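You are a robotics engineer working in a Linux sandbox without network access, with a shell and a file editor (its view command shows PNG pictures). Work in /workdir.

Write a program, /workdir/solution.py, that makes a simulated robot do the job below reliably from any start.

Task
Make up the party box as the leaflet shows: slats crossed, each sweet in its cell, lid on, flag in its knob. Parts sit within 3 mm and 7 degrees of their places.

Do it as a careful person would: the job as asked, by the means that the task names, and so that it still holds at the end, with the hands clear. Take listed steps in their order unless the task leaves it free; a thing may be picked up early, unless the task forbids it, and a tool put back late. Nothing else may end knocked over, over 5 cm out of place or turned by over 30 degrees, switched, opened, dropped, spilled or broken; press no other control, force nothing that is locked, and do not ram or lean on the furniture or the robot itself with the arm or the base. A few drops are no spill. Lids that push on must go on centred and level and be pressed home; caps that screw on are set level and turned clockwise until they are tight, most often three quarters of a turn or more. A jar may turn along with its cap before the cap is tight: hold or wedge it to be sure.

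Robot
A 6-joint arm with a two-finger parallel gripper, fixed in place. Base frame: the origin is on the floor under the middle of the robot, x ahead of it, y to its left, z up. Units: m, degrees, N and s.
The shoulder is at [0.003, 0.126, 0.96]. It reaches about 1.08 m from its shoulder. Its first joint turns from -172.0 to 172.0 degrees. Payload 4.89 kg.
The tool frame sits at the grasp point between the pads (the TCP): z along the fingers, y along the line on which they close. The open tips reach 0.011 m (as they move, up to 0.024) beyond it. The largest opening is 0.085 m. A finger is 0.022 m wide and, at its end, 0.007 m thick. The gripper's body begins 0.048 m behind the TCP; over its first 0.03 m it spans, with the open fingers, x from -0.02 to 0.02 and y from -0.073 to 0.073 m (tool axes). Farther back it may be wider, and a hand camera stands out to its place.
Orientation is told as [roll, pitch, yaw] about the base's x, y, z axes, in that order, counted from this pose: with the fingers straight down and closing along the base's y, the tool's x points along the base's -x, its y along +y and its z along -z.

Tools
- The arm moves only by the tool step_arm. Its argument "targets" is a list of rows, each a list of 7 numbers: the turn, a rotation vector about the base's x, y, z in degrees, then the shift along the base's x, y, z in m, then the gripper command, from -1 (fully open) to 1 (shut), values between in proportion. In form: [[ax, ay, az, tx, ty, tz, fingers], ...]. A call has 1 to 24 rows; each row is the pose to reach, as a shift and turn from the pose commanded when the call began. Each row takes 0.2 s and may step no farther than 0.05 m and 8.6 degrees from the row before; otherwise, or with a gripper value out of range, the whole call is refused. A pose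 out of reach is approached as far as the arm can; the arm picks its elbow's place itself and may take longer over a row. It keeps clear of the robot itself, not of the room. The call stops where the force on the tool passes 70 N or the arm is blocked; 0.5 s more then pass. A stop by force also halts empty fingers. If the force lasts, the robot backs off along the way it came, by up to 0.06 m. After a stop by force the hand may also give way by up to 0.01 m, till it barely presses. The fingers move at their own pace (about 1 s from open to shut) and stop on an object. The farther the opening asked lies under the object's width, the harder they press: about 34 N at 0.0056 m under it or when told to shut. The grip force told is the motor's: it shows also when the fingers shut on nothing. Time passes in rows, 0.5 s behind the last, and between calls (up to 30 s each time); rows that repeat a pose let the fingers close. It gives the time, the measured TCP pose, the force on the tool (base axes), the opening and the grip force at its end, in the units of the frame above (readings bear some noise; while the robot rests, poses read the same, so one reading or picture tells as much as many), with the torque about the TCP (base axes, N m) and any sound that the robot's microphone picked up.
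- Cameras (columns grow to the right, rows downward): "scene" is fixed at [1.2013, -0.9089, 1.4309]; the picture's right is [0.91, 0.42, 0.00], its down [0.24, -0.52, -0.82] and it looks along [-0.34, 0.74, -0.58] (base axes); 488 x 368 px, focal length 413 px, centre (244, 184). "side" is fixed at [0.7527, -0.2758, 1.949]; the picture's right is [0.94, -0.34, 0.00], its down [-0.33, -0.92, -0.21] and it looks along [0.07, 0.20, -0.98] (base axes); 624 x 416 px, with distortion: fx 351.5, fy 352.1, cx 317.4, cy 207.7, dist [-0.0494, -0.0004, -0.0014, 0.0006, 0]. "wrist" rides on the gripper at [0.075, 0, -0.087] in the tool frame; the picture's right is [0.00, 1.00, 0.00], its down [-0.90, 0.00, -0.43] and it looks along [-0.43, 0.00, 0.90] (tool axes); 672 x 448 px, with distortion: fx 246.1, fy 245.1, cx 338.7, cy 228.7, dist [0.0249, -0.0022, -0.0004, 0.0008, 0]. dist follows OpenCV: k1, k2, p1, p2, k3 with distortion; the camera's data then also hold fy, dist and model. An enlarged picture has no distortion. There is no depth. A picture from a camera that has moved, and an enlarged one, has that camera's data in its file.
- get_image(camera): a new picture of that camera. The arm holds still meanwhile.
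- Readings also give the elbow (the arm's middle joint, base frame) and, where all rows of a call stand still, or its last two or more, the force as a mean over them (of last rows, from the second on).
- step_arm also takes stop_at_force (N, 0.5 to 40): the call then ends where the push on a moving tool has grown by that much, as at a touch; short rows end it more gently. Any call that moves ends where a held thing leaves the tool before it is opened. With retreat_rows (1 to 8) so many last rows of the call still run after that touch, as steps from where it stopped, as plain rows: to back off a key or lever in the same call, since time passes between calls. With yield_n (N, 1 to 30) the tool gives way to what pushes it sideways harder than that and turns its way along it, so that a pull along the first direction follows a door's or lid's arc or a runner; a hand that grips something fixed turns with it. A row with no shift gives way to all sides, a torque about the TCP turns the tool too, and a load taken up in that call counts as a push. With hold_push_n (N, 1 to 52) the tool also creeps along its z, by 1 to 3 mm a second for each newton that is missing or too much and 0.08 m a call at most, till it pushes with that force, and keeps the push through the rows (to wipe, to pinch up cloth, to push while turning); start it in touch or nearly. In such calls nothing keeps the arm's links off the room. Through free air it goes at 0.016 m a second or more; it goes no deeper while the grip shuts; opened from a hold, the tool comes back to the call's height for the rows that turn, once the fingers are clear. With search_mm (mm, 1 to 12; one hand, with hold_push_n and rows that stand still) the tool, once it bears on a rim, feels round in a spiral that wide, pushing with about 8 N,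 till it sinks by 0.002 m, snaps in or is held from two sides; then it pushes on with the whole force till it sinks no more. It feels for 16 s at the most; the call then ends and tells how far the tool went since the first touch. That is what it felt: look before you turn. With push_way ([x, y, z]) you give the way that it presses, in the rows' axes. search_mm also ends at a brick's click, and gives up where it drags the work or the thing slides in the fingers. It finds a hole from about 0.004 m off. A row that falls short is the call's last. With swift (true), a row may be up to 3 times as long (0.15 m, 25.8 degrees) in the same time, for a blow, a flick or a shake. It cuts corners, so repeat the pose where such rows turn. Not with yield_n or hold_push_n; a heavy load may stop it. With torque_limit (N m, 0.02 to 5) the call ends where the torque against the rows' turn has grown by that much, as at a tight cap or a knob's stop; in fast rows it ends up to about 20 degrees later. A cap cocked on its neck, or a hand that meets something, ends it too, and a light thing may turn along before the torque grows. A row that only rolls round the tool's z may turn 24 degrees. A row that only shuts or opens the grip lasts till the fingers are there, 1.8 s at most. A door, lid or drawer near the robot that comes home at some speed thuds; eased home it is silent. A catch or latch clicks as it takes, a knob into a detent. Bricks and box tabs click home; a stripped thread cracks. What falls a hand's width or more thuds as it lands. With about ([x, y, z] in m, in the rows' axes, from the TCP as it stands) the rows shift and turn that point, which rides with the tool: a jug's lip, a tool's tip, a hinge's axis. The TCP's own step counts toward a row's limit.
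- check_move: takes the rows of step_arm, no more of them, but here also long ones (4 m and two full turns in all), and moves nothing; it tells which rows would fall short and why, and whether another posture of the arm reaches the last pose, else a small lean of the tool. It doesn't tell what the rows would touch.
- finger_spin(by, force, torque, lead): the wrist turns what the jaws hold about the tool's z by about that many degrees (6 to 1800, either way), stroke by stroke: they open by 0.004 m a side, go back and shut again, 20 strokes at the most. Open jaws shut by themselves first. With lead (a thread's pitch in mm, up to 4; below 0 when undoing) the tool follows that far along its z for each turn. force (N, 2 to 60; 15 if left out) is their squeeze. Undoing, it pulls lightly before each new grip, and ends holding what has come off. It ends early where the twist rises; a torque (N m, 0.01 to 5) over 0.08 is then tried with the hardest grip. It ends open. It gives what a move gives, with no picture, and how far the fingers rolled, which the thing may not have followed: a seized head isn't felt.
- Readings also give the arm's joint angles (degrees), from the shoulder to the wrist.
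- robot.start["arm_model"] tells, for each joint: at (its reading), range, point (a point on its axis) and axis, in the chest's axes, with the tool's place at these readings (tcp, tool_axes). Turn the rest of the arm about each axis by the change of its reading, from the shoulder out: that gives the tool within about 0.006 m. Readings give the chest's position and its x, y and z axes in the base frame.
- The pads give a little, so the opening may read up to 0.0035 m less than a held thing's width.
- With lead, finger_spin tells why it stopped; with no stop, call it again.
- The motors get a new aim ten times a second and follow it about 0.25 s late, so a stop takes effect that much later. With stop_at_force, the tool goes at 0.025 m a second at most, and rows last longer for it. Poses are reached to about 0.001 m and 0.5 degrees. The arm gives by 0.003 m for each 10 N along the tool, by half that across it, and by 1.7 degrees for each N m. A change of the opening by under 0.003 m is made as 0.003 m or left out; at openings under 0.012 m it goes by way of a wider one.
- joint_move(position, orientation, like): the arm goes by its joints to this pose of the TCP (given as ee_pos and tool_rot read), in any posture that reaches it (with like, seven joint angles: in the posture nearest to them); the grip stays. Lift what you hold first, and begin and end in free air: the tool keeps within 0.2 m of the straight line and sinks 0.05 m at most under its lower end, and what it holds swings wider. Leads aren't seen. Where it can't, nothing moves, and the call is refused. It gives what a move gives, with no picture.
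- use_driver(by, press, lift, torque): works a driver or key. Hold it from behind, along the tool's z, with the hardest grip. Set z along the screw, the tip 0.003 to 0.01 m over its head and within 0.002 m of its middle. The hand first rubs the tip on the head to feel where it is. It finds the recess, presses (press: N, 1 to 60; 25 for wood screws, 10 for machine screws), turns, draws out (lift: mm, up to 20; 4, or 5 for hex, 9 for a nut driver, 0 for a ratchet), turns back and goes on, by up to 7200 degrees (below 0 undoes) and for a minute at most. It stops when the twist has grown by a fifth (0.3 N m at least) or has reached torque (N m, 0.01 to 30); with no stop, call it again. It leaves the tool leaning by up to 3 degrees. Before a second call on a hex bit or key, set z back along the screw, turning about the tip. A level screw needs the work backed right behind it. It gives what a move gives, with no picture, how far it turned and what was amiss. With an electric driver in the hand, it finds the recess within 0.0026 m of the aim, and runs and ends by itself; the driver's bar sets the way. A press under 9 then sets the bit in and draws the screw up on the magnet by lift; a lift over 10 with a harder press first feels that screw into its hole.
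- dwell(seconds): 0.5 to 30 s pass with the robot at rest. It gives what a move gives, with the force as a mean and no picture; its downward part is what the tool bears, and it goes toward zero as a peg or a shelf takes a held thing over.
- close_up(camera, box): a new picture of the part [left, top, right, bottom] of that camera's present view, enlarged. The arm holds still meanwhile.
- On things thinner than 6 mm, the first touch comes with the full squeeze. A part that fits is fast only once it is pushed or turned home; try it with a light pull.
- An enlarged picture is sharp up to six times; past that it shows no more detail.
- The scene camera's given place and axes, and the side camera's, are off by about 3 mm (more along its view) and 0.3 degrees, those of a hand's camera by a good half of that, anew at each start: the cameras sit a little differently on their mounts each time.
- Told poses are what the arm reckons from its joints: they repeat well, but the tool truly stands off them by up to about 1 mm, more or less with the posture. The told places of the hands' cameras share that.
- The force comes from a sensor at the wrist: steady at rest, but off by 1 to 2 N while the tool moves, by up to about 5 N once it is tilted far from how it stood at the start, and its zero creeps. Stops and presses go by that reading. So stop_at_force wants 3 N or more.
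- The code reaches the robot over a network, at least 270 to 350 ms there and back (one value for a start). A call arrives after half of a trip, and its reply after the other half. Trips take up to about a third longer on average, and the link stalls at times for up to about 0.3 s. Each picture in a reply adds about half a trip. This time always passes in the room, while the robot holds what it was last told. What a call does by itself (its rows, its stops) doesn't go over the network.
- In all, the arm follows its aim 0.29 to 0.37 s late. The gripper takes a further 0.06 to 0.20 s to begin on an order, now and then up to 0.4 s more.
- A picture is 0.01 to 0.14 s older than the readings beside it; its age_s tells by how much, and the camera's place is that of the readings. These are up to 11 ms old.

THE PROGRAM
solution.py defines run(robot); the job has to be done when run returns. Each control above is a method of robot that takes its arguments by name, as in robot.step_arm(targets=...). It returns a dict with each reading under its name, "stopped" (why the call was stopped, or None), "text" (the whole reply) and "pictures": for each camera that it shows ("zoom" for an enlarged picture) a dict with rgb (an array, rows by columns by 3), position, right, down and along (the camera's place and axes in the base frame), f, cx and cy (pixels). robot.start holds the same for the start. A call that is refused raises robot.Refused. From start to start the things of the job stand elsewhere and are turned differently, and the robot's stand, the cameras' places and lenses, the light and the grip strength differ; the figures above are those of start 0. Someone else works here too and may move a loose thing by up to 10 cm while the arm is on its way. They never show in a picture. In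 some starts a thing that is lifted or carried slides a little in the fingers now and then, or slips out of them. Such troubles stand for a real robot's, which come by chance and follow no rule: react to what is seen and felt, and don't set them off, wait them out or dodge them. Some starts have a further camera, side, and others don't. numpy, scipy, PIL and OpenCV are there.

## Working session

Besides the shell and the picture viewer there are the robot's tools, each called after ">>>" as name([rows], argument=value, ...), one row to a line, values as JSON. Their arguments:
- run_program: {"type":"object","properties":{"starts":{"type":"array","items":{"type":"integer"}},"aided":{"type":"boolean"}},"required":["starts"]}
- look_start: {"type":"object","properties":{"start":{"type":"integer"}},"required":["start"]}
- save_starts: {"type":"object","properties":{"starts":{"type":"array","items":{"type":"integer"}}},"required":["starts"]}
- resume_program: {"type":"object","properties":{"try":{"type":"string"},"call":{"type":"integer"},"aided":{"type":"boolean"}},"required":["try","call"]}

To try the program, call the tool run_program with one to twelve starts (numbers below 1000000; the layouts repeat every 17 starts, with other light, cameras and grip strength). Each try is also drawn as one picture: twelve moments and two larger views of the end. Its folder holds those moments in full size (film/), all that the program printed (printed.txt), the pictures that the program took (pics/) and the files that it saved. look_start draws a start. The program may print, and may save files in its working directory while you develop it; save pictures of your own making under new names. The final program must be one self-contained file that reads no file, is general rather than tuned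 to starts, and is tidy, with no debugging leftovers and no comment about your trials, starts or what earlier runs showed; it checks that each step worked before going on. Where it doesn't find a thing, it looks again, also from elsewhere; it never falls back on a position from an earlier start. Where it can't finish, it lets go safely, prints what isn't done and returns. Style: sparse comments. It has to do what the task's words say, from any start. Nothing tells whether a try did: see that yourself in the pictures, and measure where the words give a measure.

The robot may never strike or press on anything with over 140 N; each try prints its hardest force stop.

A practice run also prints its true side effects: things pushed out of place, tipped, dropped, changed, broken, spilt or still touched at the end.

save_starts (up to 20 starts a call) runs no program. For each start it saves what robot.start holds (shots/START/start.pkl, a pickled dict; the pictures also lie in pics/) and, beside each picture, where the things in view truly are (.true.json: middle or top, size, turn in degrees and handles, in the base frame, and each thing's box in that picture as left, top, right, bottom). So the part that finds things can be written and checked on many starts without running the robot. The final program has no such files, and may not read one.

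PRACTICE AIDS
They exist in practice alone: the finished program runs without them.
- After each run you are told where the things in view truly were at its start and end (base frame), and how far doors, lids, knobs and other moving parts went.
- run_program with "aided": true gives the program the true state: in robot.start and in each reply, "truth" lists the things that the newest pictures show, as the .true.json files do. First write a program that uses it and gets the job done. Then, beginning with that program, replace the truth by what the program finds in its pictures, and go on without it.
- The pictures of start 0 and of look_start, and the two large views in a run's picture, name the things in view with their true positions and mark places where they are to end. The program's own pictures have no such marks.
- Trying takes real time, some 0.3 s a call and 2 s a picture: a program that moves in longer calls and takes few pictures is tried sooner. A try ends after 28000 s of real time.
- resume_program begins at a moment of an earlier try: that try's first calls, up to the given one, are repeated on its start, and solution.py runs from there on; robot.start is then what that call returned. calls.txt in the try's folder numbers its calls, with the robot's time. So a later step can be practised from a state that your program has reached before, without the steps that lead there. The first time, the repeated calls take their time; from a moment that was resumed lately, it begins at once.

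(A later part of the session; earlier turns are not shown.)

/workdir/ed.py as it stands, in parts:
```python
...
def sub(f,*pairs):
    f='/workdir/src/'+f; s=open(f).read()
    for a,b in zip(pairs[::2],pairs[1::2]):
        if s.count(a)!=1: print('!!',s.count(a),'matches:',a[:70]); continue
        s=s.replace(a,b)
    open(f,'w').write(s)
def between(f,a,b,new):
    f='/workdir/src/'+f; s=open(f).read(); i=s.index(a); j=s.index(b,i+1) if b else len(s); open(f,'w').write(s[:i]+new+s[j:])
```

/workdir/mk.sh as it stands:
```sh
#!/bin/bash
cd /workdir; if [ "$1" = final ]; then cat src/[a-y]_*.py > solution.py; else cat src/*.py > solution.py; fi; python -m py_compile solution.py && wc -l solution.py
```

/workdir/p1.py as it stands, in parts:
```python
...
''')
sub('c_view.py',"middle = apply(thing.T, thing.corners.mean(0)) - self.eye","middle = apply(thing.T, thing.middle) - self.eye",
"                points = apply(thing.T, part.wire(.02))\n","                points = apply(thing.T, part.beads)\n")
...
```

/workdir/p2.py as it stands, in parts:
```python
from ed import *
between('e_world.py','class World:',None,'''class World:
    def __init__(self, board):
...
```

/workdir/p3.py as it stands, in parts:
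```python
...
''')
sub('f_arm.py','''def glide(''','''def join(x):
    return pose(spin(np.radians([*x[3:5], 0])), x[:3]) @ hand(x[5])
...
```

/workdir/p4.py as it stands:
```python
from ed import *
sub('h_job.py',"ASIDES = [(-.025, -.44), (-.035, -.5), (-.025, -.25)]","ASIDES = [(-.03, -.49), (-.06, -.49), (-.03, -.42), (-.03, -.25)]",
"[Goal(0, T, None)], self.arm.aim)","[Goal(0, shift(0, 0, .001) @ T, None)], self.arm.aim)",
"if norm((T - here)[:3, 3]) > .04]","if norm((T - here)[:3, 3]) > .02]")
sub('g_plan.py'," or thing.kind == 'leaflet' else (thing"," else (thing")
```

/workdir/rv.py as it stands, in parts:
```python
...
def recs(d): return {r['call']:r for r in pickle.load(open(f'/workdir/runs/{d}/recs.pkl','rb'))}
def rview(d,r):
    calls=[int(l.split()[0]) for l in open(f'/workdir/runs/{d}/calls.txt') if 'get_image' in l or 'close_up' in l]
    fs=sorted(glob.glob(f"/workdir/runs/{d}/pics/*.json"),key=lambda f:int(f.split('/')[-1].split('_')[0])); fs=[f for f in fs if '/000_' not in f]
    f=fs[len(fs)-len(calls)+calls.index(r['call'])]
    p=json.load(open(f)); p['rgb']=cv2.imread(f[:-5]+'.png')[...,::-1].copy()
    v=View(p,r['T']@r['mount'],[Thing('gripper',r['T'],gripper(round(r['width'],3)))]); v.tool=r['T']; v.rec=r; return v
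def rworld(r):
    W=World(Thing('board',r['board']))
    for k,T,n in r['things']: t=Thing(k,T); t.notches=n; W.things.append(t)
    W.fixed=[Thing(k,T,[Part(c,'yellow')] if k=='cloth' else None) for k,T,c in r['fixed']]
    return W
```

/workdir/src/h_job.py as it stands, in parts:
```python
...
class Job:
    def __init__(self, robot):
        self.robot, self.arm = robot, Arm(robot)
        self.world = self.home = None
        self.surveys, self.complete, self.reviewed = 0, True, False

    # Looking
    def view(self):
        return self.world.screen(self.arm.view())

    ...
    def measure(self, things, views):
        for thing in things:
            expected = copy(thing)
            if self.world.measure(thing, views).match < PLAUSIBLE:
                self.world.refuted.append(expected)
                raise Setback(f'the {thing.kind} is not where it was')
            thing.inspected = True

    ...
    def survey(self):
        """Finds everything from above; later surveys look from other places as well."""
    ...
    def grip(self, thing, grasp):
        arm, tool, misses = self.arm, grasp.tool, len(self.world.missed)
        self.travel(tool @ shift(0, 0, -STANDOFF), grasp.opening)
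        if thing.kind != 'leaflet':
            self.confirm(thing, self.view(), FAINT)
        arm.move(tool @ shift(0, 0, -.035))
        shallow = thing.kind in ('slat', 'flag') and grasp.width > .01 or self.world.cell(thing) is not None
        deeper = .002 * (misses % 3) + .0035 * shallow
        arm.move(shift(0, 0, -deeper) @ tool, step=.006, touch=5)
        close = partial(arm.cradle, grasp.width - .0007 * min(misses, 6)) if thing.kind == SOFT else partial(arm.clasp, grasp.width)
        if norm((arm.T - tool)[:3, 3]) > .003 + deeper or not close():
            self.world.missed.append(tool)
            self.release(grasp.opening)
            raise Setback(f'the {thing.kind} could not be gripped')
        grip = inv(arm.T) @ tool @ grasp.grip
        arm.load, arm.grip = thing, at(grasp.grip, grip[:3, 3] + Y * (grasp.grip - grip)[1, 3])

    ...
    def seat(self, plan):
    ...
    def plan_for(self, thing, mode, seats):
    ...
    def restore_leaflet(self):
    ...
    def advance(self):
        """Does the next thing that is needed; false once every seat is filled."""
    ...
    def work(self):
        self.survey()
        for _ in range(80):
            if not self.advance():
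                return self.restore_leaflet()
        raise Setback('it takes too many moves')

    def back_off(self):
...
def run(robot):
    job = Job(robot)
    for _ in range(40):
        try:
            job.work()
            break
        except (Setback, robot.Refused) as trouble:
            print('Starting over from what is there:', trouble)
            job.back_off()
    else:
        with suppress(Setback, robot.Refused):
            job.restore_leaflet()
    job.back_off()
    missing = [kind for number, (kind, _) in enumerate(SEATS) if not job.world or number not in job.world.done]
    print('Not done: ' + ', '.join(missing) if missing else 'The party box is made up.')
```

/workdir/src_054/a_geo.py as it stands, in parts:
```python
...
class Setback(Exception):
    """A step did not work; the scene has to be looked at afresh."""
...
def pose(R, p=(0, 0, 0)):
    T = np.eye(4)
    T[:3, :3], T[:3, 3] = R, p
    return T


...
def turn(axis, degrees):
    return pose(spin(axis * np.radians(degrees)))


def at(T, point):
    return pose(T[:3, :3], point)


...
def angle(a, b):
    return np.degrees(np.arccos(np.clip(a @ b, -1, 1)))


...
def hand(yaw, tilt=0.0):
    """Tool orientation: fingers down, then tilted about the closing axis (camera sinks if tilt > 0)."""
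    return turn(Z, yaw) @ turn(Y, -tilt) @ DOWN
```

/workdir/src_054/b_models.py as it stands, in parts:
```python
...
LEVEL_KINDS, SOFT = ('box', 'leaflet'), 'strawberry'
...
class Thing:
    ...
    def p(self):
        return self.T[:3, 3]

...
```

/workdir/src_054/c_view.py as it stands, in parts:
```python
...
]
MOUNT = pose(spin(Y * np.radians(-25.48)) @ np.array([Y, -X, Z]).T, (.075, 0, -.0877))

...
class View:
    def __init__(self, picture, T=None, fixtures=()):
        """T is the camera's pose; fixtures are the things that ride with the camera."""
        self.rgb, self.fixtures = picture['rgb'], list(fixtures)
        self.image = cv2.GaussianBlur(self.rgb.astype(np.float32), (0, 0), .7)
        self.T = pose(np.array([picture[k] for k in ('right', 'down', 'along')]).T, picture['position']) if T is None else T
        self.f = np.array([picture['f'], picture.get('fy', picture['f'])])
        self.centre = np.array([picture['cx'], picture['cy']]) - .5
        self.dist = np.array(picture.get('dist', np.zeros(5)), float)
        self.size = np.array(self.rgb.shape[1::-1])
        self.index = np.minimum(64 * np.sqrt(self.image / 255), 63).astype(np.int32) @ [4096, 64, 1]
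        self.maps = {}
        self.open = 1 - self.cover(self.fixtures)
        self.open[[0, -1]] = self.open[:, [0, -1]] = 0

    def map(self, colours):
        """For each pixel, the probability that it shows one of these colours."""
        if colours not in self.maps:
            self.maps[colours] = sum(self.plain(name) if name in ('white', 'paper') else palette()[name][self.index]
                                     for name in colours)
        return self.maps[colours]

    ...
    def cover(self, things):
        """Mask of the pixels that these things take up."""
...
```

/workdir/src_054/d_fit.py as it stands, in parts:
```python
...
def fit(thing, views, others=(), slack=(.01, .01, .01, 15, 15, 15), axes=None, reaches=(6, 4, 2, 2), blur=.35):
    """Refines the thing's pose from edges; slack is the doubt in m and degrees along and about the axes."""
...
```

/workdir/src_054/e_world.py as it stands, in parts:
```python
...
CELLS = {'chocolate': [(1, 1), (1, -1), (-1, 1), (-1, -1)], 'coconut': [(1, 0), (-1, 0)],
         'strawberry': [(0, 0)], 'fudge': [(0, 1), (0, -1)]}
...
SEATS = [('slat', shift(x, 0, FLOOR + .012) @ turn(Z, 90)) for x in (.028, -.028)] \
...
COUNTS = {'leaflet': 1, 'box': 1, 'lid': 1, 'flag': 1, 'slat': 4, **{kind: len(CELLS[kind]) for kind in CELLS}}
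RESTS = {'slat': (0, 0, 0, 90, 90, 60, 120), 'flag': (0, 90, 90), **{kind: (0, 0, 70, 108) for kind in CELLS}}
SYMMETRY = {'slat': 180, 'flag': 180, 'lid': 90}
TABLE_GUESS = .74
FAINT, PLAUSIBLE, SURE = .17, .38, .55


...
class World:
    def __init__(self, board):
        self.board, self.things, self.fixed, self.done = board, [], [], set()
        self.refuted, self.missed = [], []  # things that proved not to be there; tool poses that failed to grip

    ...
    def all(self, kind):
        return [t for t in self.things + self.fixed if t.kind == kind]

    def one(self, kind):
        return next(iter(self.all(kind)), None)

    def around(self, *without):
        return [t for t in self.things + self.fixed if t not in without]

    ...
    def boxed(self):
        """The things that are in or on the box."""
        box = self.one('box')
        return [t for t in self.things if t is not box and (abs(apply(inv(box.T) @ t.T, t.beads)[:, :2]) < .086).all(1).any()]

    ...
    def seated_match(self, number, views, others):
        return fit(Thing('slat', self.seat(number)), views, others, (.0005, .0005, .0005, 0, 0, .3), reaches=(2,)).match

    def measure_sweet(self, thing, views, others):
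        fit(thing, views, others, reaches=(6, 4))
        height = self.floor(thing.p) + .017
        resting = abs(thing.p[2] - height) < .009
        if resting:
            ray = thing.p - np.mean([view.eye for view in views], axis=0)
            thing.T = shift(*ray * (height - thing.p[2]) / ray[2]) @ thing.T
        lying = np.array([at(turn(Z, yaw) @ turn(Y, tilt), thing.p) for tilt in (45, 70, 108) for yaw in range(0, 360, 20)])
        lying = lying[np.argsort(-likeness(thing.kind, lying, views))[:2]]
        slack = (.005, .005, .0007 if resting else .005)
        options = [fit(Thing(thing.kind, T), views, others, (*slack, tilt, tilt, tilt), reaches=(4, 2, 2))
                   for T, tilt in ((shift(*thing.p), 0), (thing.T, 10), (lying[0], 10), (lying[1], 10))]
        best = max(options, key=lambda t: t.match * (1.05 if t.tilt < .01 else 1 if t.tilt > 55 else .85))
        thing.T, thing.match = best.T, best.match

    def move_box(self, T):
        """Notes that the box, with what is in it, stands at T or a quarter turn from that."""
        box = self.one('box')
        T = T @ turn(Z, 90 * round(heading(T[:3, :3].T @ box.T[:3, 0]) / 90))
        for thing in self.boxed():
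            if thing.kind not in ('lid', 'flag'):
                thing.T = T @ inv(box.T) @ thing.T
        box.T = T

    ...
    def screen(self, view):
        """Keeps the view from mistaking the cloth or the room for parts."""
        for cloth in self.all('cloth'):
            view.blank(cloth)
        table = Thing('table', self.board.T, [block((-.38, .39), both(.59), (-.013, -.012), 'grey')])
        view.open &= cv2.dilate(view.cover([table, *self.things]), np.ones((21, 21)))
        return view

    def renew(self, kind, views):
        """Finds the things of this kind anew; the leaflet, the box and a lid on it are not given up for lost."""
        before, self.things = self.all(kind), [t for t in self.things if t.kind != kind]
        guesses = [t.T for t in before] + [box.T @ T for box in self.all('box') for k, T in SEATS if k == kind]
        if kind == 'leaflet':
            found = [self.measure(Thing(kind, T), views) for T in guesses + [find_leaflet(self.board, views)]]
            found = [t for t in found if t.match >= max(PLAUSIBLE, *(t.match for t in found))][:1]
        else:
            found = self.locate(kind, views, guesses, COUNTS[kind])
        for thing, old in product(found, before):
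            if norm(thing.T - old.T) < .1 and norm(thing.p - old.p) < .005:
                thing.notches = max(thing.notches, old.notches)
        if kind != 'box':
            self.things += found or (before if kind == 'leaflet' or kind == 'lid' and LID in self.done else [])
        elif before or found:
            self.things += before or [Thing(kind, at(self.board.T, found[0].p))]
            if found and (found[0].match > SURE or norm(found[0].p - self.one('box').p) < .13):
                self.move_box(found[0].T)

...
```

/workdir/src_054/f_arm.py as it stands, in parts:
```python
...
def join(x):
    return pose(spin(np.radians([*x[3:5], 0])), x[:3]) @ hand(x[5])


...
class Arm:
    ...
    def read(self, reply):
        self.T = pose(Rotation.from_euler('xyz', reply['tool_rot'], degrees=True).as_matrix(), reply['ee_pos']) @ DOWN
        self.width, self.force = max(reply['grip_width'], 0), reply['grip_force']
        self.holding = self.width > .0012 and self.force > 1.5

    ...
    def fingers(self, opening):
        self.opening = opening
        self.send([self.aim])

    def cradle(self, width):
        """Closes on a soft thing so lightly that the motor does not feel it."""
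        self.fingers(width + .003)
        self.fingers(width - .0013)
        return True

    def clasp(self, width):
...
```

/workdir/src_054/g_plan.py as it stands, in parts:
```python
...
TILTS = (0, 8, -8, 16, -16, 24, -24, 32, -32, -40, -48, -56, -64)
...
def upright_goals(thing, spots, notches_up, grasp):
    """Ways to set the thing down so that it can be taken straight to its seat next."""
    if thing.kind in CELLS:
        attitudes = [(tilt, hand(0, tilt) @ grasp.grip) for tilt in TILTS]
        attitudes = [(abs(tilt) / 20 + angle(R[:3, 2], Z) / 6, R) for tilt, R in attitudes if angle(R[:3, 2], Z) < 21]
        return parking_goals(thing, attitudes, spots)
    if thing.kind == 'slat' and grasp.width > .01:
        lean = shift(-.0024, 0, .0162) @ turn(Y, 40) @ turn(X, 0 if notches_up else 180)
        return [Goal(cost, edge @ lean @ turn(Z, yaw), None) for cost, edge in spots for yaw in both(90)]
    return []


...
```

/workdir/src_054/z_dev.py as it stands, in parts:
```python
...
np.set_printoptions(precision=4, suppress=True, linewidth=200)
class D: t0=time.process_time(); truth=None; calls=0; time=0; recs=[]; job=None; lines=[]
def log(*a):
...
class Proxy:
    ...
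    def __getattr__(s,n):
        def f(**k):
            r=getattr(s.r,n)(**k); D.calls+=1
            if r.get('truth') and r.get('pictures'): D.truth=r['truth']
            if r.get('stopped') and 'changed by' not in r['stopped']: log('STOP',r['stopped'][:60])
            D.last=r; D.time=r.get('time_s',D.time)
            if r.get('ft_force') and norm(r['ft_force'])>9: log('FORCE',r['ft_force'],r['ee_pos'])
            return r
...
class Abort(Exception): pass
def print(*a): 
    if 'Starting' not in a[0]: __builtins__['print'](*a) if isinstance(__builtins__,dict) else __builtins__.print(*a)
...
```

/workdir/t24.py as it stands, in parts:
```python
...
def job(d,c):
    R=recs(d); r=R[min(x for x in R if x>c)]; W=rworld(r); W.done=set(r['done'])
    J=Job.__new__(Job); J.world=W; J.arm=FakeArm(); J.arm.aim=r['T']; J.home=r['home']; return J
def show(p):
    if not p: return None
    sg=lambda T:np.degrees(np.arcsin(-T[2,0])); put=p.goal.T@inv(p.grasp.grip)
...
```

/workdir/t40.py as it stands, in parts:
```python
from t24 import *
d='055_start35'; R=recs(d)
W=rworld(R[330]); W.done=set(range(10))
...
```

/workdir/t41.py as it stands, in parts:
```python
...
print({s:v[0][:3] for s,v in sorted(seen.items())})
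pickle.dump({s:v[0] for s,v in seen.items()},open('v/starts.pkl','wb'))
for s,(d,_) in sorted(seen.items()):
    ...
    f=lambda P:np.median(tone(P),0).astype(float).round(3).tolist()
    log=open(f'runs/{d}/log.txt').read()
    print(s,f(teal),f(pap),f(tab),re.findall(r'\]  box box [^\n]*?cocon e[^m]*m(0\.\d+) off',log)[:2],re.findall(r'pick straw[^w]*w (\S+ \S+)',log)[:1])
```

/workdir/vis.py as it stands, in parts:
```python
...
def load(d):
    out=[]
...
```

```bash
cd /workdir && python - <<'E'
from ed import *
sub('c_view.py','''        self.image = cv2.GaussianBlur(self.rgb.astype(np.float32), (0, 0), .7)
''','','''        self.index = np.minimum(64 * np.sqrt(self.image / 255), 63).astype(np.int32) @ [4096, 64, 1]
        self.maps = {}
''','''        self.balance(1)
''','''    def map(self, colours):
''','''    def balance(self, gain):
        self.image = cv2.GaussianBlur((self.rgb * gain).astype(np.float32), (0, 0), .7)
        self.index = np.minimum(64 * np.sqrt(self.image / 255), 63).astype(np.int32) @ [4096, 64, 1]
        self.maps = {}

    def map(self, colours):
''','''MOUNT = pose(''','''PAPER = np.array([1, 1, .973])
MOUNT = pose(''')
sub('e_world.py','''        self.refuted, self.missed = [], []''','''        self.gain = np.ones(3)
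        self.refuted, self.missed = [], []''',
'''        """Keeps the view from mistaking the cloth or the room for parts."""
''','''        """Takes the colour cast out of the view and keeps it from mistaking the cloth or the room for parts."""
        view.balance(self.gain)
''','''            if kind == 'leaflet':
                views = [self.screen(view) for view in views]
''','''            if kind == 'leaflet':
                if first and self.one(kind):
                    paper = np.median(np.vstack([view.rgb[view.open & view.cover(self.all(kind)) > 0] for view in views]), axis=0)
                    self.gain = np.clip(PAPER * paper[1] / paper, .88, 1.12)
                views = [self.screen(view) for view in views]
''',
"**{kind: (0, 0, 70, 108) for kind in CELLS}}","**{kind: (0, 0, 0, 70, 70, 108, 108, 140, 180) for kind in CELLS}}",
"FAINT, PLAUSIBLE, SURE = .17, .38, .55","FAINT, PLAUSIBLE, SURE = .17, .38, .55\nTRUST = 1.3  # in a thing being in the seat where it was seen before",
'''        return fit(Thing('slat', self.seat(number)), views, others, (.0005, .0005, .0005, 0, 0, .3), reaches=(2,)).match
''','''        slat = fit(Thing('slat', self.seat(number)), views, others, (.0005, .0005, .0005, 0, 0, .3), reaches=(2,))
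        return slat.match * (TRUST if number in self.done else 1)
''',"for tilt in (45, 70, 108) for yaw","for tilt in (45, 70, 108, 140, 175) for yaw",
'''        best = max(options, key=lambda t: t.match * (1.05''','''        if any(SEATS[number][0] == thing.kind and norm(self.seat(number)[:3, 3] - options[0].p) < .005 for number in self.done):
            options[0].match *= TRUST
        best = max(options, key=lambda t: t.match * (1.05''')
sub('g_plan.py','''        attitudes = [(tilt, hand(0, tilt) @ grasp.grip) for tilt in TILTS]
        attitudes = [(abs(tilt) / 20 + angle(R[:3, 2], Z) / 6, R) for tilt, R in attitudes if angle(R[:3, 2], Z) < 21]
''','''        attitudes = [(tilt, hand(0, tilt) @ grasp.grip) for tilt in TILTS]
        attitudes = [(abs(tilt) / 20 + min(angle(R[:3, 2], Z), 36) / 6, R) for tilt, R in attitudes
                     if angle(R[:3, 2], Z) < (21 if thing.tilt < 118 else thing.tilt - 58)]
''','"""Ways to set the thing down so that it can be taken straight to its seat next."""','"""Ways to set the thing down upright, or on its side if it is upside down."""')
sub('f_arm.py','''    def cradle(self, width):
        """Closes on a soft thing so lightly that the motor does not feel it."""
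        self.fingers(width + .003)
        self.fingers(width - .0013)
        return True
''','''    def cradle(self, width, doubtful):
        """Closes on a soft thing very lightly; if its width is in doubt, bit by bit till the motor just feels it."""
        for under in np.arange(0, .0071, .0005) if doubtful else (.0013,):
            self.fingers(width + .0035)
            self.fingers(width - under)
            if self.force > 1:
                break
        return True
''')
sub('h_job.py','''        close = partial(arm.cradle, grasp.width - .0007 * min(misses, 6)) if thing.kind == SOFT else partial(arm.clasp, grasp.width)
        if norm((arm.T - tool)[:3, 3]) > .003 + deeper or not close():
''','''        close = partial(arm.cradle, doubtful=misses or shallow or thing.tilt > 4) if thing.kind == SOFT else arm.clasp
        if norm((arm.T - tool)[:3, 3]) > .003 + deeper or not close(grasp.width):
''','''        self.survey()
        for _ in range(80):
            if not self.advance():
                return self.restore_leaflet()
        raise Setback('it takes too many moves')
''','''        self.patience -= 5
        self.survey()
        while self.patience > 0 and self.advance():
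            self.patience -= 1
        self.restore_leaflet()
''','''    for _ in range(40):
        try:''','''    while job.patience > 0:
        try:''','''        self.world = self.home = None
''','''        self.world = self.home = None
        self.patience = 300
''')
E
cat > t42.py <<'E'
from t24 import *
import re
S=pickle.load(open('v/starts.pkl','rb')); S[35]='055_start35'; S[47]='055_start47'; S[36]='052_start36'
for s,d in sorted(S.items()):
    R=recs(d); cs=sorted(R); W=rworld(R[cs[11]]); vs=[rview(d,R[c]) for c in cs[:7]]
    paper = np.median(np.vstack([view.rgb[view.open & view.cover(W.all('leaflet')) > 0] for view in vs]), axis=0); gain=PAPER*paper[1]/paper
    log=open(f'runs/{d}/log.txt').read(); out=[]
    ends=[int(x) for x in re.findall(r'\[(\d+)\]  box box [^\n]*?(?:cocon|fudge|straw) e[^m]*m0\.\d+ off',log)]
    if not ends: continue
    rows={}
    for e in ends[:2]+ends[4:5]:
        i=cs.index(e); W=rworld(R[cs[min(i+1,len(cs)-1)]]); W.done=set(range(4)); 
        for g in (0,1):
            W.gain=gain if g else np.ones(3); vs=[W.screen(rview(d,R[c])) for c in cs[i-1:i+1]]
            for t in W.boxed():
                if t.kind in CELLS and (t.kind=='coconut' or e==ends[4:5][0] if ends[4:5] else 0): rows.setdefault((t.kind[:4],g),[]).append(W.measure(copy(t),vs,W.around(t)).match)
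            if g and e==ends[0]:
                for k in CELLS: rows['empty',k[:4]]=[W.measure(Thing(k,W.seat(11)),vs).match]
    print(s,gain.round(2),' '.join(f"{k} {min(rows[k,0]):.2f}>{min(rows[k,1]):.2f}" for k in ('coco','choc','stra','fudg') if (k,0) in rows),'| empty',*['%.2f'%v[0] for k,v in rows.items() if k[0]=='empty'],flush=True)
E
./mk.sh; cat dv.py | head; timeout 560 python t42.py
```

```text
1883 solution.py
# dev helpers: load the sources and recorded pictures
import pickle,glob,json,sys,time
src=''.join(open(f).read() for f in sorted(glob.glob('/workdir/src/[a-y]_*.py')))
exec(compile(src,'core','exec'))
from mont import mont
np.set_printoptions(precision=4,suppress=True,linewidth=200)
Bs={0:(.825,-.13),1:(.825,-.18),2:(.875,-.23),3:(.825,-.13),4:(.825,-.23),5:(.775,-.23),6:(.875,-.18),7:(.875,-.13),8:(.875,-.23),9:(.875,-.13),10:(.775,-.18),11:(.925,-.13),12:(.925,-.13),13:(.925,-.08),14:(.875,-.18),15:(.825,-.28),16:(.875,-.23)}
def shots(d): return pickle.load(open(f'/workdir/runs/{d}/shots.pkl','rb'))
def oldview(s,mount=None):
    T=pose(s['R'],s['p']); v=View(s,T@(MOUNT if mount is None else mount),[Thing('gripper',T,gripper(round(s['w'],4)))]); v.tool=T; v.tag=s['tag']; v.truth=s.get('truth'); return v
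0 [0.99 1.   1.04] coco 0.50>0.57 choc 0.69>0.71 stra 0.62>0.64 fudg 0.56>0.56 | empty 0.00 0.00 0.00 0.13
2 [0.99 1.   1.  ] coco 0.56>0.58 choc 0.77>0.76 stra 0.76>0.71 fudg 0.64>0.63 | empty 0.04 0.00 0.00 0.11
3 [0.99 1.   1.01] coco 0.56>0.58 choc 0.76>0.76 stra 0.77>0.76 fudg 0.60>0.59 | empty 0.04 0.00 0.00 0.12
5 [1.01 1.   1.01] coco 0.59>0.60 choc 0.71>0.72 stra 0.47>0.49 fudg 0.60>0.59 | empty 0.03 0.00 0.00 0.16
7 [1.01 1.   0.96] coco 0.67>0.61 choc 0.72>0.67 stra 0.59>0.57 fudg 0.63>0.65 | empty 0.00 0.00 0.00 0.10
8 [0.98 1.   1.  ] coco 0.45>0.47 choc 0.72>0.72 stra 0.82>0.81 | empty 0.00 0.00 0.00 0.13
10 [1.   1.   1.01] coco 0.55>0.55 choc 0.76>0.75 stra 0.68>0.67 fudg 0.62>0.62 | empty 0.05 0.00 0.00 0.13
12 [1.   1.   0.99] coco 0.58>0.57 choc 0.70>0.71 stra 0.76>0.77 fudg 0.64>0.65 | empty 0.04 0.00 0.00 0.14
35 [0.95 1.   1.03] coco 0.42>0.56 choc 0.61>0.62 | empty 0.00 0.00 0.00 0.11
38 [1.01 1.   0.98] coco 0.60>0.57 choc 0.68>0.66 stra 0.77>0.75 fudg 0.69>0.70 | empty 0.04 0.00 0.00 0.13
39 [1.01 1.   1.  ] coco 0.50>0.49 choc 0.76>0.77 stra 0.73>0.72 | empty 0.04 0.00 0.00 0.14
40 [0.98 1.   1.  ] coco 0.48>0.49 choc 0.75>0.76 stra 0.75>0.74 fudg 0.63>0.63 | empty 0.04 0.00 0.00 0.12
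43 [1.01 1.   0.99] coco 0.62>0.60 choc 0.77>0.77 stra 0.74>0.75 fudg 0.58>0.59 | empty 0.04 0.00 0.00 0.11
45 [0.97 1.   1.01] coco 0.52>0.56 choc 0.76>0.77 stra 0.76>0.76 fudg 0.60>0.59 | empty 0.00 0.00 0.00 0.13
46 [1.04 1.   0.97] coco 0.68>0.65 choc 0.69>0.68 stra 0.78>0.81 fudg 0.60>0.62 | empty 0.00 0.00 0.00 0.13
47 [1.04 1.   0.97] coco 0.59>0.58 choc 0.73>0.73 stra 0.68>0.66 fudg 0.57>0.60 | empty 0.04 0.00 0.00 0.14
48 [0.98 1.   1.01] coco 0.55>0.59 choc 0.74>0.75 stra 0.68>0.69 fudg 0.61>0.60 | empty 0.05 0.00 0.00 0.13
49 [1.01 1.   0.98] coco 0.59>0.57 choc 0.67>0.66 stra 0.71>0.71 fudg 0.60>0.61 | empty 0.00 0.00 0.00 0.14
50 [1.02 1.   0.97] coco 0.57>0.57 choc 0.76>0.74 stra 0.79>0.79 fudg 0.60>0.62 | empty 0.00 0.00 0.00 0.12
```

```bash
cd /workdir && python - <<'E'
from ed import *
between('e_world.py',"        if any(SEATS[number][0] == thing.kind and norm(self.seat","    def move_box",'''        seats = {number for box in self.all('box') for number, (kind, T) in enumerate(SEATS)
                 if kind == thing.kind and norm((box.T @ T)[:3, 3] - options[0].p) < .008}
        upright = TRUST if seats & self.done else 1.05
        best = max(options, key=lambda t: t.match * (upright if t.tilt < .01 else 1 if t.tilt > 55 else .85))
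        thing.T, thing.match = best.T, best.match * (TRUST if seats else 1)

''')
sub('e_world.py',"TRUST = 1.3  # in a thing being in the seat where it was seen before","TRUST = 1.3  # the better odds of a thing that is seen in its own seat")
sub('z_dev.py',"            r=getattr(s.r,n)(**k); D.calls+=1\n","            if D.calls>MAXCALLS or time.time()-D.w0>MAXWALL: raise Abort()\n            r=getattr(s.r,n)(**k); D.calls+=1\n","class D: t0=","MAXCALLS=1500; MAXWALL=2400\nclass D: w0=time.time(); t0=")
E
cat ed.py; grep -n "def measure_sweet" -A22 src/e_world.py; cat > t43.py <<'E'
from t24 import *
J=job('055_start39',500) if 0 else None
R=recs('055_start39'); print(max(R))
J=job('055_start39',max(c for c in R if c<=504)-1 if max(R)>504 else max(R)-1); W=J.world; J.reviewed=False
t=max(W.all('chocolate'),key=lambda t:t.tilt); print(t.p,t.tilt)
for tilt in (t.tilt,125,160,180):
    t.T=at(turn(Z,40)@turn(Y,tilt),t.p); t0=time.time(); p=J.plan_for(t,'upright',{4}); print(show(p),p and angle(p.goal.T[:3,2],Z),time.time()-t0)
E
python t43.py
```

```text
import sys
def sub(f,*pairs):
    f='/workdir/src/'+f; s=open(f).read()
    for a,b in zip(pairs[::2],pairs[1::2]):
        if s.count(a)!=1: print('!!',s.count(a),'matches:',a[:70]); continue
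        s=s.replace(a,b)
    open(f,'w').write(s)
def between(f,a,b,new):
    f='/workdir/src/'+f; s=open(f).read(); i=s.index(a); j=s.index(b,i+1) if b else len(s); open(f,'w').write(s[:i]+new+s[j:])
250:    def measure_sweet(self, thing, views, others):
251-        fit(thing, views, others, reaches=(6, 4))
252-        height = self.floor(thing.p) + .017
253-        resting = abs(thing.p[2] - height) < .009
254-        if resting:
255-            ray = thing.p - np.mean([view.eye for view in views], axis=0)
256-            thing.T = shift(*ray * (height - thing.p[2]) / ray[2]) @ thing.T
257-        lying = np.array([at(turn(Z, yaw) @ turn(Y, tilt), thing.p) for tilt in (45, 70, 108, 140, 175) for yaw in range(0, 360, 20)])
258-        lying = lying[np.argsort(-likeness(thing.kind, lying, views))[:2]]
259-        slack = (.005, .005, .0007 if resting else .005)
260-        options = [fit(Thing(thing.kind, T), views, others, (*slack, tilt, tilt, tilt), reaches=(4, 2, 2))
261-                   for T, tilt in ((shift(*thing.p), 0), (thing.T, 10), (lying[0], 10), (lying[1], 10))]
262-        seats = {number for box in self.all('box') for number, (kind, T) in enumerate(SEATS)
263-                 if kind == thing.kind and norm((box.T @ T)[:3, 3] - options[0].p) < .008}
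264-        upright = TRUST if seats & self.done else 1.05
265-        best = max(options, key=lambda t: t.match * (upright if t.tilt < .01 else 1 if t.tilt > 55 else .85))
266-        thing.T, thing.match = best.T, best.match * (TRUST if seats else 1)
267-
268-    def move_box(self, T):
269-        """Notes that the box, with what is in it, stands at T or a quarter turn from that."""
270-        box = self.one('box')
271-        T = T @ turn(Z, 90 * round(heading(T[:3, :3].T @ box.T[:3, 0]) / 90))
272-        for thing in self.boxed():
5308
[ 0.8033 -0.0485  0.7691] 139.27156421898633
chocolate T139 -> None [0.824 0.011 0.772] yaw -140,-100 tilt 4,-56 lean 4,56 w0.037 c11.6 79.27156421898631 1.6409814357757568
chocolate T125 -> None [ 0.804 -0.009  0.773] yaw -135,-80 tilt 12,-48 lean 12,48 w0.037 c11.7 65.17054168216976 1.4875953197479248
chocolate T160 -> None [0.824 0.031 0.771] yaw -135,-80 tilt 4,-56 lean 4,56 w0.037 c11.6 100.06558228319989 1.5179173946380615
chocolate T180 -> None [ 0.804 -0.009  0.769] yaw 45,80 tilt 0,-64 lean 0,64 w0.037 c10.1 116.00000000000001 1.370192289352417
```

```bash
cd /workdir && ./mk.sh && python -c "import runpy; runpy.run_path('solution.py')"
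```

```text
1886 solution.py
```

>>> run_program(starts=[35,51,53,54,58,59,61,64], aided=true)

```text
start 35: the program ran to its end; ended at 1101 s after 452 calls; force stops 0; side effects: none; picture: runs/056_start35/film.png
truly, at the start (base frame, m): divider slat middle [0.76, 0.115, 0.764], turned 180.0 degrees; divider slat middle [0.76, 0.155, 0.764], turned 180.0 degrees; divider slat middle [0.76, 0.195, 0.764], turned 180.0 degrees; divider slat middle [0.76, 0.235, 0.764], turned 180.0 degrees; chocolate sweet middle [0.981, 0.054, 0.757], turned -83.0 degrees; chocolate sweet middle [0.747, 0.308, 0.757], turned 112.0 degrees; chocolate sweet middle [0.682, -0.086, 0.769], turned 12.0 degrees; chocolate sweet middle [0.815, -0.327, 0.769], turned -124.0 degrees; coconut sweet middle [0.975, -0.101, 0.757], turned 178.0 degrees; coconut sweet middle [0.766, 0.028, 0.769], turned 95.0 degrees; peanut fudge middle [0.83, -0.032, 0.768], turned 71.0 degrees; peanut fudge middle [0.68, 0.045, 0.768], turned 90.0 degrees; strawberry sweet middle [0.661, -0.02, 0.769], turned -3.0 degrees; window lid middle [0.797, -0.508, 0.785], turned 29.0 degrees; little flag middle [0.71, -0.343, 0.794], turned 90.0 degrees; sweets leaflet middle [0.51, -0.18, 0.873], turned 90.0 degrees
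truly, at the end (base frame, m): divider slat middle [0.855, -0.18, 0.77], turned 90.0 degrees; divider slat middle [0.797, -0.18, 0.77], turned -90.0 degrees; divider slat middle [0.826, -0.152, 0.77], turned 180.0 degrees; divider slat middle [0.826, -0.208, 0.77], turned 180.0 degrees; chocolate sweet middle [0.771, -0.236, 0.775], turned -11.0 degrees; chocolate sweet middle [0.882, -0.236, 0.775], turned 120.0 degrees; chocolate sweet middle [0.883, -0.124, 0.775], turned 23.0 degrees; chocolate sweet middle [0.77, -0.124, 0.775], turned -121.0 degrees; coconut sweet middle [0.771, -0.18, 0.775], turned 166.0 degrees; coconut sweet middle [0.882, -0.18, 0.775], turned 52.0 degrees; peanut fudge middle [0.826, -0.234, 0.774], turned 37.0 degrees; peanut fudge middle [0.826, -0.123, 0.774], turned 165.0 degrees; strawberry sweet middle [0.826, -0.18, 0.775], turned -17.0 degrees; window lid middle [0.826, -0.179, 0.791], turned -1.0 degrees; little flag middle [0.826, -0.181, 0.849], turned 90.0 degrees; sweets box middle [0.826, -0.18, 0.768], turned 90.0 degrees
The party box is made up.

start 51: the program ran to its end; ended at 1024 s after 419 calls; force stops 0; side effects: none; picture: runs/056_start51/film.png
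truly, at the start (base frame, m): divider slat middle [0.76, 0.165, 0.764], turned -180.0 degrees; divider slat middle [0.76, 0.205, 0.764], turned -180.0 degrees; divider slat middle [0.76, 0.245, 0.764], turned -180.0 degrees; divider slat middle [0.76, 0.285, 0.764], turned -180.0 degrees; chocolate sweet middle [0.996, -0.081, 0.756], turned -71.0 degrees; chocolate sweet middle [0.668, -0.059, 0.769], turned 89.0 degrees; chocolate sweet middle [0.833, 0.082, 0.769], turned -92.0 degrees; chocolate sweet middle [0.889, -0.318, 0.769], turned -67.0 degrees; coconut sweet middle [0.905, 0.088, 0.769], turned -164.0 degrees; coconut sweet middle [0.682, 0.006, 0.769], turned -168.0 degrees; peanut fudge middle [0.754, 0.017, 0.768], turned 59.0 degrees; peanut fudge middle [0.641, 0.125, 0.768], turned -5.0 degrees; strawberry sweet middle [0.767, 0.08, 0.769], turned -91.0 degrees; window lid middle [0.764, -0.491, 0.785], turned 87.0 degrees; little flag middle [0.71, -0.292, 0.794], turned 90.0 degrees; yellow t-shirt middle [0.512, 0.246, 0.772], its own corners (two of the hem, then the upper outer ends) [[0.591, 0.25, 0.741], [0.519, 0.242, 0.741], [0.463, 0.344, 0.741], [0.567, 0.169, 0.741]], the middle of its top edge [0.428, 0.269, 0.745], 20% lying open
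truly, at the end (base frame, m): divider slat middle [0.855, -0.129, 0.77], turned -90.0 degrees; divider slat middle [0.798, -0.129, 0.77], turned -90.0 degrees; divider slat middle [0.826, -0.1, 0.77], turned -180.0 degrees; divider slat middle [0.826, -0.157, 0.77], turned -180.0 degrees; chocolate sweet middle [0.882, -0.184, 0.775], turned 134.0 degrees; chocolate sweet middle [0.769, -0.073, 0.775], turned 89.0 degrees; chocolate sweet middle [0.771, -0.185, 0.775], turned -58.0 degrees; chocolate sweet middle [0.882, -0.072, 0.775], turned -48.0 degrees; coconut sweet middle [0.77, -0.129, 0.775], turned 117.0 degrees; coconut sweet middle [0.882, -0.128, 0.775], turned -170.0 degrees; peanut fudge middle [0.825, -0.071, 0.774], turned 69.0 degrees; peanut fudge middle [0.826, -0.184, 0.774], turned -71.0 degrees; strawberry sweet middle [0.825, -0.129, 0.775], turned -79.0 degrees; window lid middle [0.825, -0.128, 0.791], turned 90.0 degrees; little flag middle [0.825, -0.129, 0.849], turned 90.0 degrees; sweets box middle [0.826, -0.129, 0.768], turned 90.0 degrees
The party box is made up.

start 53: the program ran to its end; ended at 1368 s after 562 calls; force stops 0; side effects: none; picture: runs/056_start53/film.png
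truly, at the start (base frame, m): divider slat middle [0.81, 0.065, 0.764], turned 180.0 degrees; divider slat middle [0.81, 0.105, 0.764], turned 180.0 degrees; divider slat middle [0.81, 0.145, 0.764], turned 180.0 degrees; divider slat middle [0.81, 0.185, 0.764], turned 180.0 degrees; chocolate sweet middle [0.917, -0.379, 0.769], turned -96.0 degrees; chocolate sweet middle [0.88, -0.088, 0.769], turned -117.0 degrees; chocolate sweet middle [0.693, -0.058, 0.769], turned 76.0 degrees; chocolate sweet middle [1.046, -0.149, 0.757], turned 69.0 degrees; coconut sweet middle [0.91, -0.015, 0.769], turned 142.0 degrees; coconut sweet middle [0.813, -0.077, 0.769], turned 8.0 degrees; peanut fudge middle [0.798, 0.0, 0.768], turned -163.0 degrees; peanut fudge middle [0.71, 0.006, 0.768], turned 166.0 degrees; strawberry sweet middle [0.719, -0.127, 0.769], turned -93.0 degrees; window lid middle [0.825, -0.584, 0.785], turned 162.0 degrees; little flag middle [0.76, -0.393, 0.794], turned 90.0 degrees; yellow t-shirt middle [0.562, 0.146, 0.772], its own corners (two of the hem, then the upper outer ends) [[0.641, 0.15, 0.741], [0.569, 0.142, 0.741], [0.513, 0.244, 0.741], [0.617, 0.069, 0.741]], the middle of its top edge [0.478, 0.169, 0.745], 20% lying open
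truly, at the end (base frame, m): divider slat middle [0.849, -0.227, 0.77], turned -90.0 degrees; divider slat middle [0.906, -0.227, 0.77], turned -90.0 degrees; divider slat middle [0.877, -0.199, 0.77], turned -180.0 degrees; divider slat middle [0.877, -0.255, 0.77], turned -180.0 degrees; chocolate sweet middle [0.821, -0.284, 0.775], turned -56.0 degrees; chocolate sweet middle [0.933, -0.171, 0.775], turned -129.0 degrees; chocolate sweet middle [0.822, -0.171, 0.775], turned 41.0 degrees; chocolate sweet middle [0.933, -0.283, 0.775], turned -80.0 degrees; coconut sweet middle [0.933, -0.227, 0.775], turned 113.0 degrees; coconut sweet middle [0.821, -0.228, 0.775], turned -29.0 degrees; peanut fudge middle [0.877, -0.282, 0.774], turned -151.0 degrees; peanut fudge middle [0.876, -0.172, 0.774], turned 169.0 degrees; strawberry sweet middle [0.878, -0.228, 0.775], turned -90.0 degrees; window lid middle [0.878, -0.226, 0.791], turned -180.0 degrees; little flag middle [0.878, -0.227, 0.849], turned 90.0 degrees; sweets leaflet middle [0.561, -0.228, 0.873], turned 90.0 degrees
The party box is made up.

start 54: the program ran to its end; ended at 1167 s after 479 calls; force stops 0; side effects: none; picture: runs/056_start54/film.png
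truly, at the start (base frame, m): divider slat middle [0.76, 0.165, 0.764], turned 180.0 degrees; divider slat middle [0.76, 0.205, 0.764], turned 180.0 degrees; divider slat middle [0.76, 0.245, 0.764], turned 180.0 degrees; divider slat middle [0.76, 0.285, 0.764], turned 180.0 degrees; chocolate sweet middle [0.76, -0.262, 0.769], turned -98.0 degrees; chocolate sweet middle [0.749, 0.349, 0.757], turned 173.0 degrees; chocolate sweet middle [0.68, 0.025, 0.769], turned 90.0 degrees; chocolate sweet middle [0.891, 0.018, 0.769], turned -48.0 degrees; coconut sweet middle [0.97, 0.053, 0.757], turned 156.0 degrees; coconut sweet middle [0.75, 0.025, 0.769], turned 90.0 degrees; peanut fudge middle [0.82, 0.025, 0.768], turned 90.0 degrees; peanut fudge middle [0.647, 0.107, 0.768], turned 126.0 degrees; strawberry sweet middle [0.75, 0.095, 0.769], turned 90.0 degrees; window lid middle [0.834, -0.464, 0.785], turned 64.0 degrees; little flag middle [0.71, -0.293, 0.794], turned 90.0 degrees; sweets leaflet middle [0.51, -0.13, 0.873], turned 90.0 degrees
truly, at the end (base frame, m): divider slat middle [0.855, -0.129, 0.77], turned -90.0 degrees; divider slat middle [0.799, -0.129, 0.77], turned -90.0 degrees; divider slat middle [0.827, -0.157, 0.77], turned 180.0 degrees; divider slat middle [0.828, -0.1, 0.77], turned 180.0 degrees; chocolate sweet middle [0.771, -0.183, 0.775], turned -56.0 degrees; chocolate sweet middle [0.771, -0.072, 0.775], turned 172.0 degrees; chocolate sweet middle [0.884, -0.185, 0.775], turned 63.0 degrees; chocolate sweet middle [0.884, -0.073, 0.775], turned -56.0 degrees; coconut sweet middle [0.772, -0.129, 0.775], turned 174.0 degrees; coconut sweet middle [0.884, -0.129, 0.775], turned 26.0 degrees; peanut fudge middle [0.828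, -0.073, 0.774], turned 78.0 degrees; peanut fudge middle [0.827, -0.185, 0.774], turned 122.0 degrees; strawberry sweet middle [0.828, -0.13, 0.775], turned 77.0 degrees; window lid middle [0.827, -0.128, 0.791], turned 90.0 degrees; little flag middle [0.828, -0.13, 0.849], turned 90.0 degrees; sweets box middle [0.827, -0.129, 0.768], turned 90.0 degrees
The party box is made up.

start 58: the program ran to its end; ended at 1084 s after 444 calls; force stops 0; side effects: none; picture: runs/056_start58/film.png
truly, at the start (base frame, m): divider slat middle [0.81, 0.165, 0.764], turned -180.0 degrees; divider slat middle [0.81, 0.205, 0.764], turned -180.0 degrees; divider slat middle [0.81, 0.245, 0.764], turned -180.0 degrees; divider slat middle [0.81, 0.285, 0.764], turned -180.0 degrees; chocolate sweet middle [1.018, 0.051, 0.757], turned -169.0 degrees; chocolate sweet middle [0.825, 0.08, 0.769], turned -103.0 degrees; chocolate sweet middle [0.749, 0.012, 0.769], turned 110.0 degrees; chocolate sweet middle [0.951, -0.369, 0.769], turned -61.0 degrees; coconut sweet middle [1.039, -0.079, 0.757], turned 134.0 degrees; coconut sweet middle [0.806, 0.01, 0.769], turned -97.0 degrees; peanut fudge middle [0.87, 0.025, 0.768], turned 90.0 degrees; peanut fudge middle [0.749, 0.333, 0.756], turned 12.0 degrees; strawberry sweet middle [0.852, 0.328, 0.757], turned -1.0 degrees; window lid middle [0.766, -0.497, 0.785], turned -69.0 degrees; little flag middle [0.76, -0.292, 0.794], turned 90.0 degrees; yellow t-shirt middle [0.562, 0.246, 0.772], its own corners (two of the hem, then the upper outer ends) [[0.641, 0.25, 0.741], [0.569, 0.242, 0.741], [0.513, 0.344, 0.741], [0.617, 0.169, 0.741]], the middle of its top edge [0.478, 0.269, 0.745],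 20% lying open
truly, at the end (base frame, m): divider slat middle [0.848, -0.13, 0.77], turned -90.0 degrees; divider slat middle [0.906, -0.13, 0.77], turned 90.0 degrees; divider slat middle [0.877, -0.158, 0.77], turned 180.0 degrees; divider slat middle [0.877, -0.101, 0.77], turned 180.0 degrees; chocolate sweet middle [0.821, -0.186, 0.775], turned -171.0 degrees; chocolate sweet middle [0.822, -0.074, 0.775], turned -124.0 degrees; chocolate sweet middle [0.932, -0.187, 0.775], turned 116.0 degrees; chocolate sweet middle [0.934, -0.074, 0.775], turned -21.0 degrees; coconut sweet middle [0.821, -0.131, 0.775], turned -137.0 degrees; coconut sweet middle [0.933, -0.13, 0.775], turned -169.0 degrees; peanut fudge middle [0.877, -0.187, 0.774], turned 83.0 degrees; peanut fudge middle [0.878, -0.075, 0.774], turned -1.0 degrees; strawberry sweet middle [0.878, -0.131, 0.775], turned -2.0 degrees; window lid middle [0.877, -0.13, 0.791], turned -90.0 degrees; little flag middle [0.877, -0.128, 0.849], turned 90.0 degrees; sweets box middle [0.877, -0.13, 0.768], turned 90.0 degrees
The party box is made up.

start 59: the program ran to its end; ended at 1176 s after 480 calls; force stops 0; side effects: none; picture: runs/056_start59/film.png
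truly, at the start (base frame, m): divider slat middle [0.81, 0.065, 0.764], turned -180.0 degrees; divider slat middle [0.81, 0.105, 0.764], turned -180.0 degrees; divider slat middle [0.81, 0.145, 0.764], turned -180.0 degrees; divider slat middle [0.81, 0.185, 0.764], turned -180.0 degrees; chocolate sweet middle [1.037, -0.245, 0.757], turned 20.0 degrees; chocolate sweet middle [0.705, -0.001, 0.769], turned 89.0 degrees; chocolate sweet middle [0.748, -0.056, 0.769], turned 176.0 degrees; chocolate sweet middle [0.975, -0.368, 0.769], turned -17.0 degrees; coconut sweet middle [0.978, -0.001, 0.769], turned 67.0 degrees; coconut sweet middle [0.8, -0.075, 0.769], turned 90.0 degrees; peanut fudge middle [0.87, -0.075, 0.768], turned 90.0 degrees; peanut fudge middle [0.773, 0.231, 0.756], turned -22.0 degrees; strawberry sweet middle [0.718, -0.151, 0.769], turned -29.0 degrees; window lid middle [0.826, -0.584, 0.785], turned -166.0 degrees; little flag middle [0.76, -0.392, 0.794], turned 90.0 degrees; yellow t-shirt middle [0.562, 0.146, 0.772], its own corners (two of the hem, then the upper outer ends) [[0.641, 0.15, 0.741], [0.569, 0.142, 0.741], [0.513, 0.244, 0.741], [0.617, 0.069, 0.741]], the middle of its top edge [0.478, 0.169, 0.745], 20% lying open
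truly, at the end (base frame, m): divider slat middle [0.905, -0.23, 0.77], turned -90.0 degrees; divider slat middle [0.849, -0.23, 0.77], turned -90.0 degrees; divider slat middle [0.877, -0.259, 0.77], turned 180.0 degrees; divider slat middle [0.877, -0.201, 0.77], turned 180.0 degrees; chocolate sweet middle [0.821, -0.287, 0.775], turned 35.0 degrees; chocolate sweet middle [0.933, -0.174, 0.775], turned 55.0 degrees; chocolate sweet middle [0.821, -0.174, 0.775], turned 135.0 degrees; chocolate sweet middle [0.932, -0.286, 0.775], turned 30.0 degrees; coconut sweet middle [0.822, -0.23, 0.775], turned 40.0 degrees; coconut sweet middle [0.934, -0.23, 0.775], turned 58.0 degrees; peanut fudge middle [0.877, -0.286, 0.774], turned 110.0 degrees; peanut fudge middle [0.878, -0.173, 0.774], turned -30.0 degrees; strawberry sweet middle [0.878, -0.23, 0.775], turned 15.0 degrees; window lid middle [0.878, -0.229, 0.791], turned 180.0 degrees; little flag middle [0.879, -0.228, 0.849], turned 90.0 degrees; sweets leaflet middle [0.561, -0.229, 0.873], turned 90.0 degrees
The party box is made up.

start 61: the program ran to its end; ended at 1252 s after 481 calls; force stops 0; side effects: none; picture: runs/056_start61/film.png
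truly, at the start (base frame, m): divider slat middle [0.71, 0.115, 0.764], turned 180.0 degrees; divider slat middle [0.71, 0.155, 0.764], turned 180.0 degrees; divider slat middle [0.71, 0.195, 0.764], turned 180.0 degrees; divider slat middle [0.71, 0.235, 0.764], turned 180.0 degrees; chocolate sweet middle [0.918, -0.167, 0.757], turned -135.0 degrees; chocolate sweet middle [0.588, -0.09, 0.769], turned 1.0 degrees; chocolate sweet middle [0.63, -0.025, 0.769], turned 90.0 degrees; chocolate sweet middle [0.84, -0.43, 0.769], turned -66.0 degrees; coconut sweet middle [0.918, -0.009, 0.757], turned 50.0 degrees; coconut sweet middle [0.616, 0.029, 0.769], turned 6.0 degrees; peanut fudge middle [0.723, -0.037, 0.768], turned 121.0 degrees; peanut fudge middle [0.698, 0.074, 0.768], turned -67.0 degrees; strawberry sweet middle [0.742, 0.288, 0.757], turned 59.0 degrees; window lid middle [0.654, -0.542, 0.785], turned 39.0 degrees; little flag middle [0.66, -0.343, 0.794], turned 90.0 degrees; sweets leaflet middle [0.459, -0.18, 0.873], turned 90.0 degrees
truly, at the end (base frame, m): divider slat middle [0.748, -0.18, 0.77], turned 91.0 degrees; divider slat middle [0.804, -0.18, 0.77], turned -89.0 degrees; divider slat middle [0.776, -0.208, 0.77], turned -179.0 degrees; divider slat middle [0.776, -0.152, 0.77], turned -179.0 degrees; chocolate sweet middle [0.718, -0.124, 0.775], turned -144.0 degrees; chocolate sweet middle [0.834, -0.236, 0.775], turned 8.0 degrees; chocolate sweet middle [0.721, -0.237, 0.775], turned 84.0 degrees; chocolate sweet middle [0.832, -0.123, 0.775], turned -72.0 degrees; coconut sweet middle [0.832, -0.18, 0.775], turned 42.0 degrees; coconut sweet middle [0.72, -0.181, 0.775], turned 47.0 degrees; peanut fudge middle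 [0.777, -0.237, 0.774], turned 145.0 degrees; peanut fudge middle [0.776, -0.123, 0.774], turned -101.0 degrees; strawberry sweet middle [0.777, -0.181, 0.775], turned 50.0 degrees; window lid middle [0.777, -0.18, 0.791], turned 91.0 degrees; little flag middle [0.777, -0.179, 0.849], turned 91.0 degrees; sweets box middle [0.776, -0.18, 0.768], turned 91.0 degrees
The party box is made up.

start 64: the program ran to its end; ended at 1101 s after 459 calls; force stops 0; side effects: none; picture: runs/056_start64/film.png
truly, at the start (base frame, m): divider slat middle [0.86, 0.215, 0.764], turned -180.0 degrees; divider slat middle [0.86, 0.255, 0.764], turned -180.0 degrees; divider slat middle [0.86, 0.295, 0.764], turned -180.0 degrees; divider slat middle [0.86, 0.335, 0.764], turned -180.0 degrees; chocolate sweet middle [1.047, 0.089, 0.769], turned 86.0 degrees; chocolate sweet middle [0.92, 0.145, 0.769], turned 90.0 degrees; chocolate sweet middle [0.786, -0.001, 0.769], turned 46.0 degrees; chocolate sweet middle [1.094, -0.216, 0.756], turned -89.0 degrees; coconut sweet middle [0.981, 0.082, 0.769], turned -89.0 degrees; coconut sweet middle [0.784, 0.087, 0.769], turned -79.0 degrees; peanut fudge middle [0.899, 0.058, 0.768], turned 2.0 degrees; peanut fudge middle [0.749, 0.171, 0.768], turned -94.0 degrees; strawberry sweet middle [0.788, 0.396, 0.757], turned -29.0 degrees; window lid middle [0.878, -0.418, 0.785], turned -78.0 degrees; little flag middle [0.81, -0.242, 0.794], turned 90.0 degrees; sweets leaflet middle [0.606, -0.092, 0.873], turned 90.0 degrees
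truly, at the end (base frame, m): divider slat middle [0.899, -0.08, 0.77], turned -90.0 degrees; divider slat middle [0.955, -0.08, 0.77], turned 90.0 degrees; divider slat middle [0.927, -0.052, 0.77], turned 180.0 degrees; divider slat middle [0.927, -0.108, 0.77], turned 180.0 degrees; chocolate sweet middle [0.984, -0.137, 0.775], turned 56.0 degrees; chocolate sweet middle [0.871, -0.137, 0.775], turned 98.0 degrees; chocolate sweet middle [0.871, -0.023, 0.775], turned 13.0 degrees; chocolate sweet middle [0.983, -0.024, 0.775], turned -124.0 degrees; coconut sweet middle [0.87, -0.08, 0.775], turned -79.0 degrees; coconut sweet middle [0.982, -0.08, 0.775], turned -99.0 degrees; peanut fudge middle [0.927, -0.024, 0.774], turned -34.0 degrees; peanut fudge middle [0.927, -0.136, 0.774], turned -109.0 degrees; strawberry sweet middle [0.927, -0.081, 0.775], turned 10.0 degrees; window lid middle [0.928, -0.08, 0.791], turned -90.0 degrees; little flag middle [0.927, -0.081, 0.849], turned 90.0 degrees; sweets leaflet middle [0.603, -0.094, 0.873], turned 90.0 degrees
The party box is made up.
```

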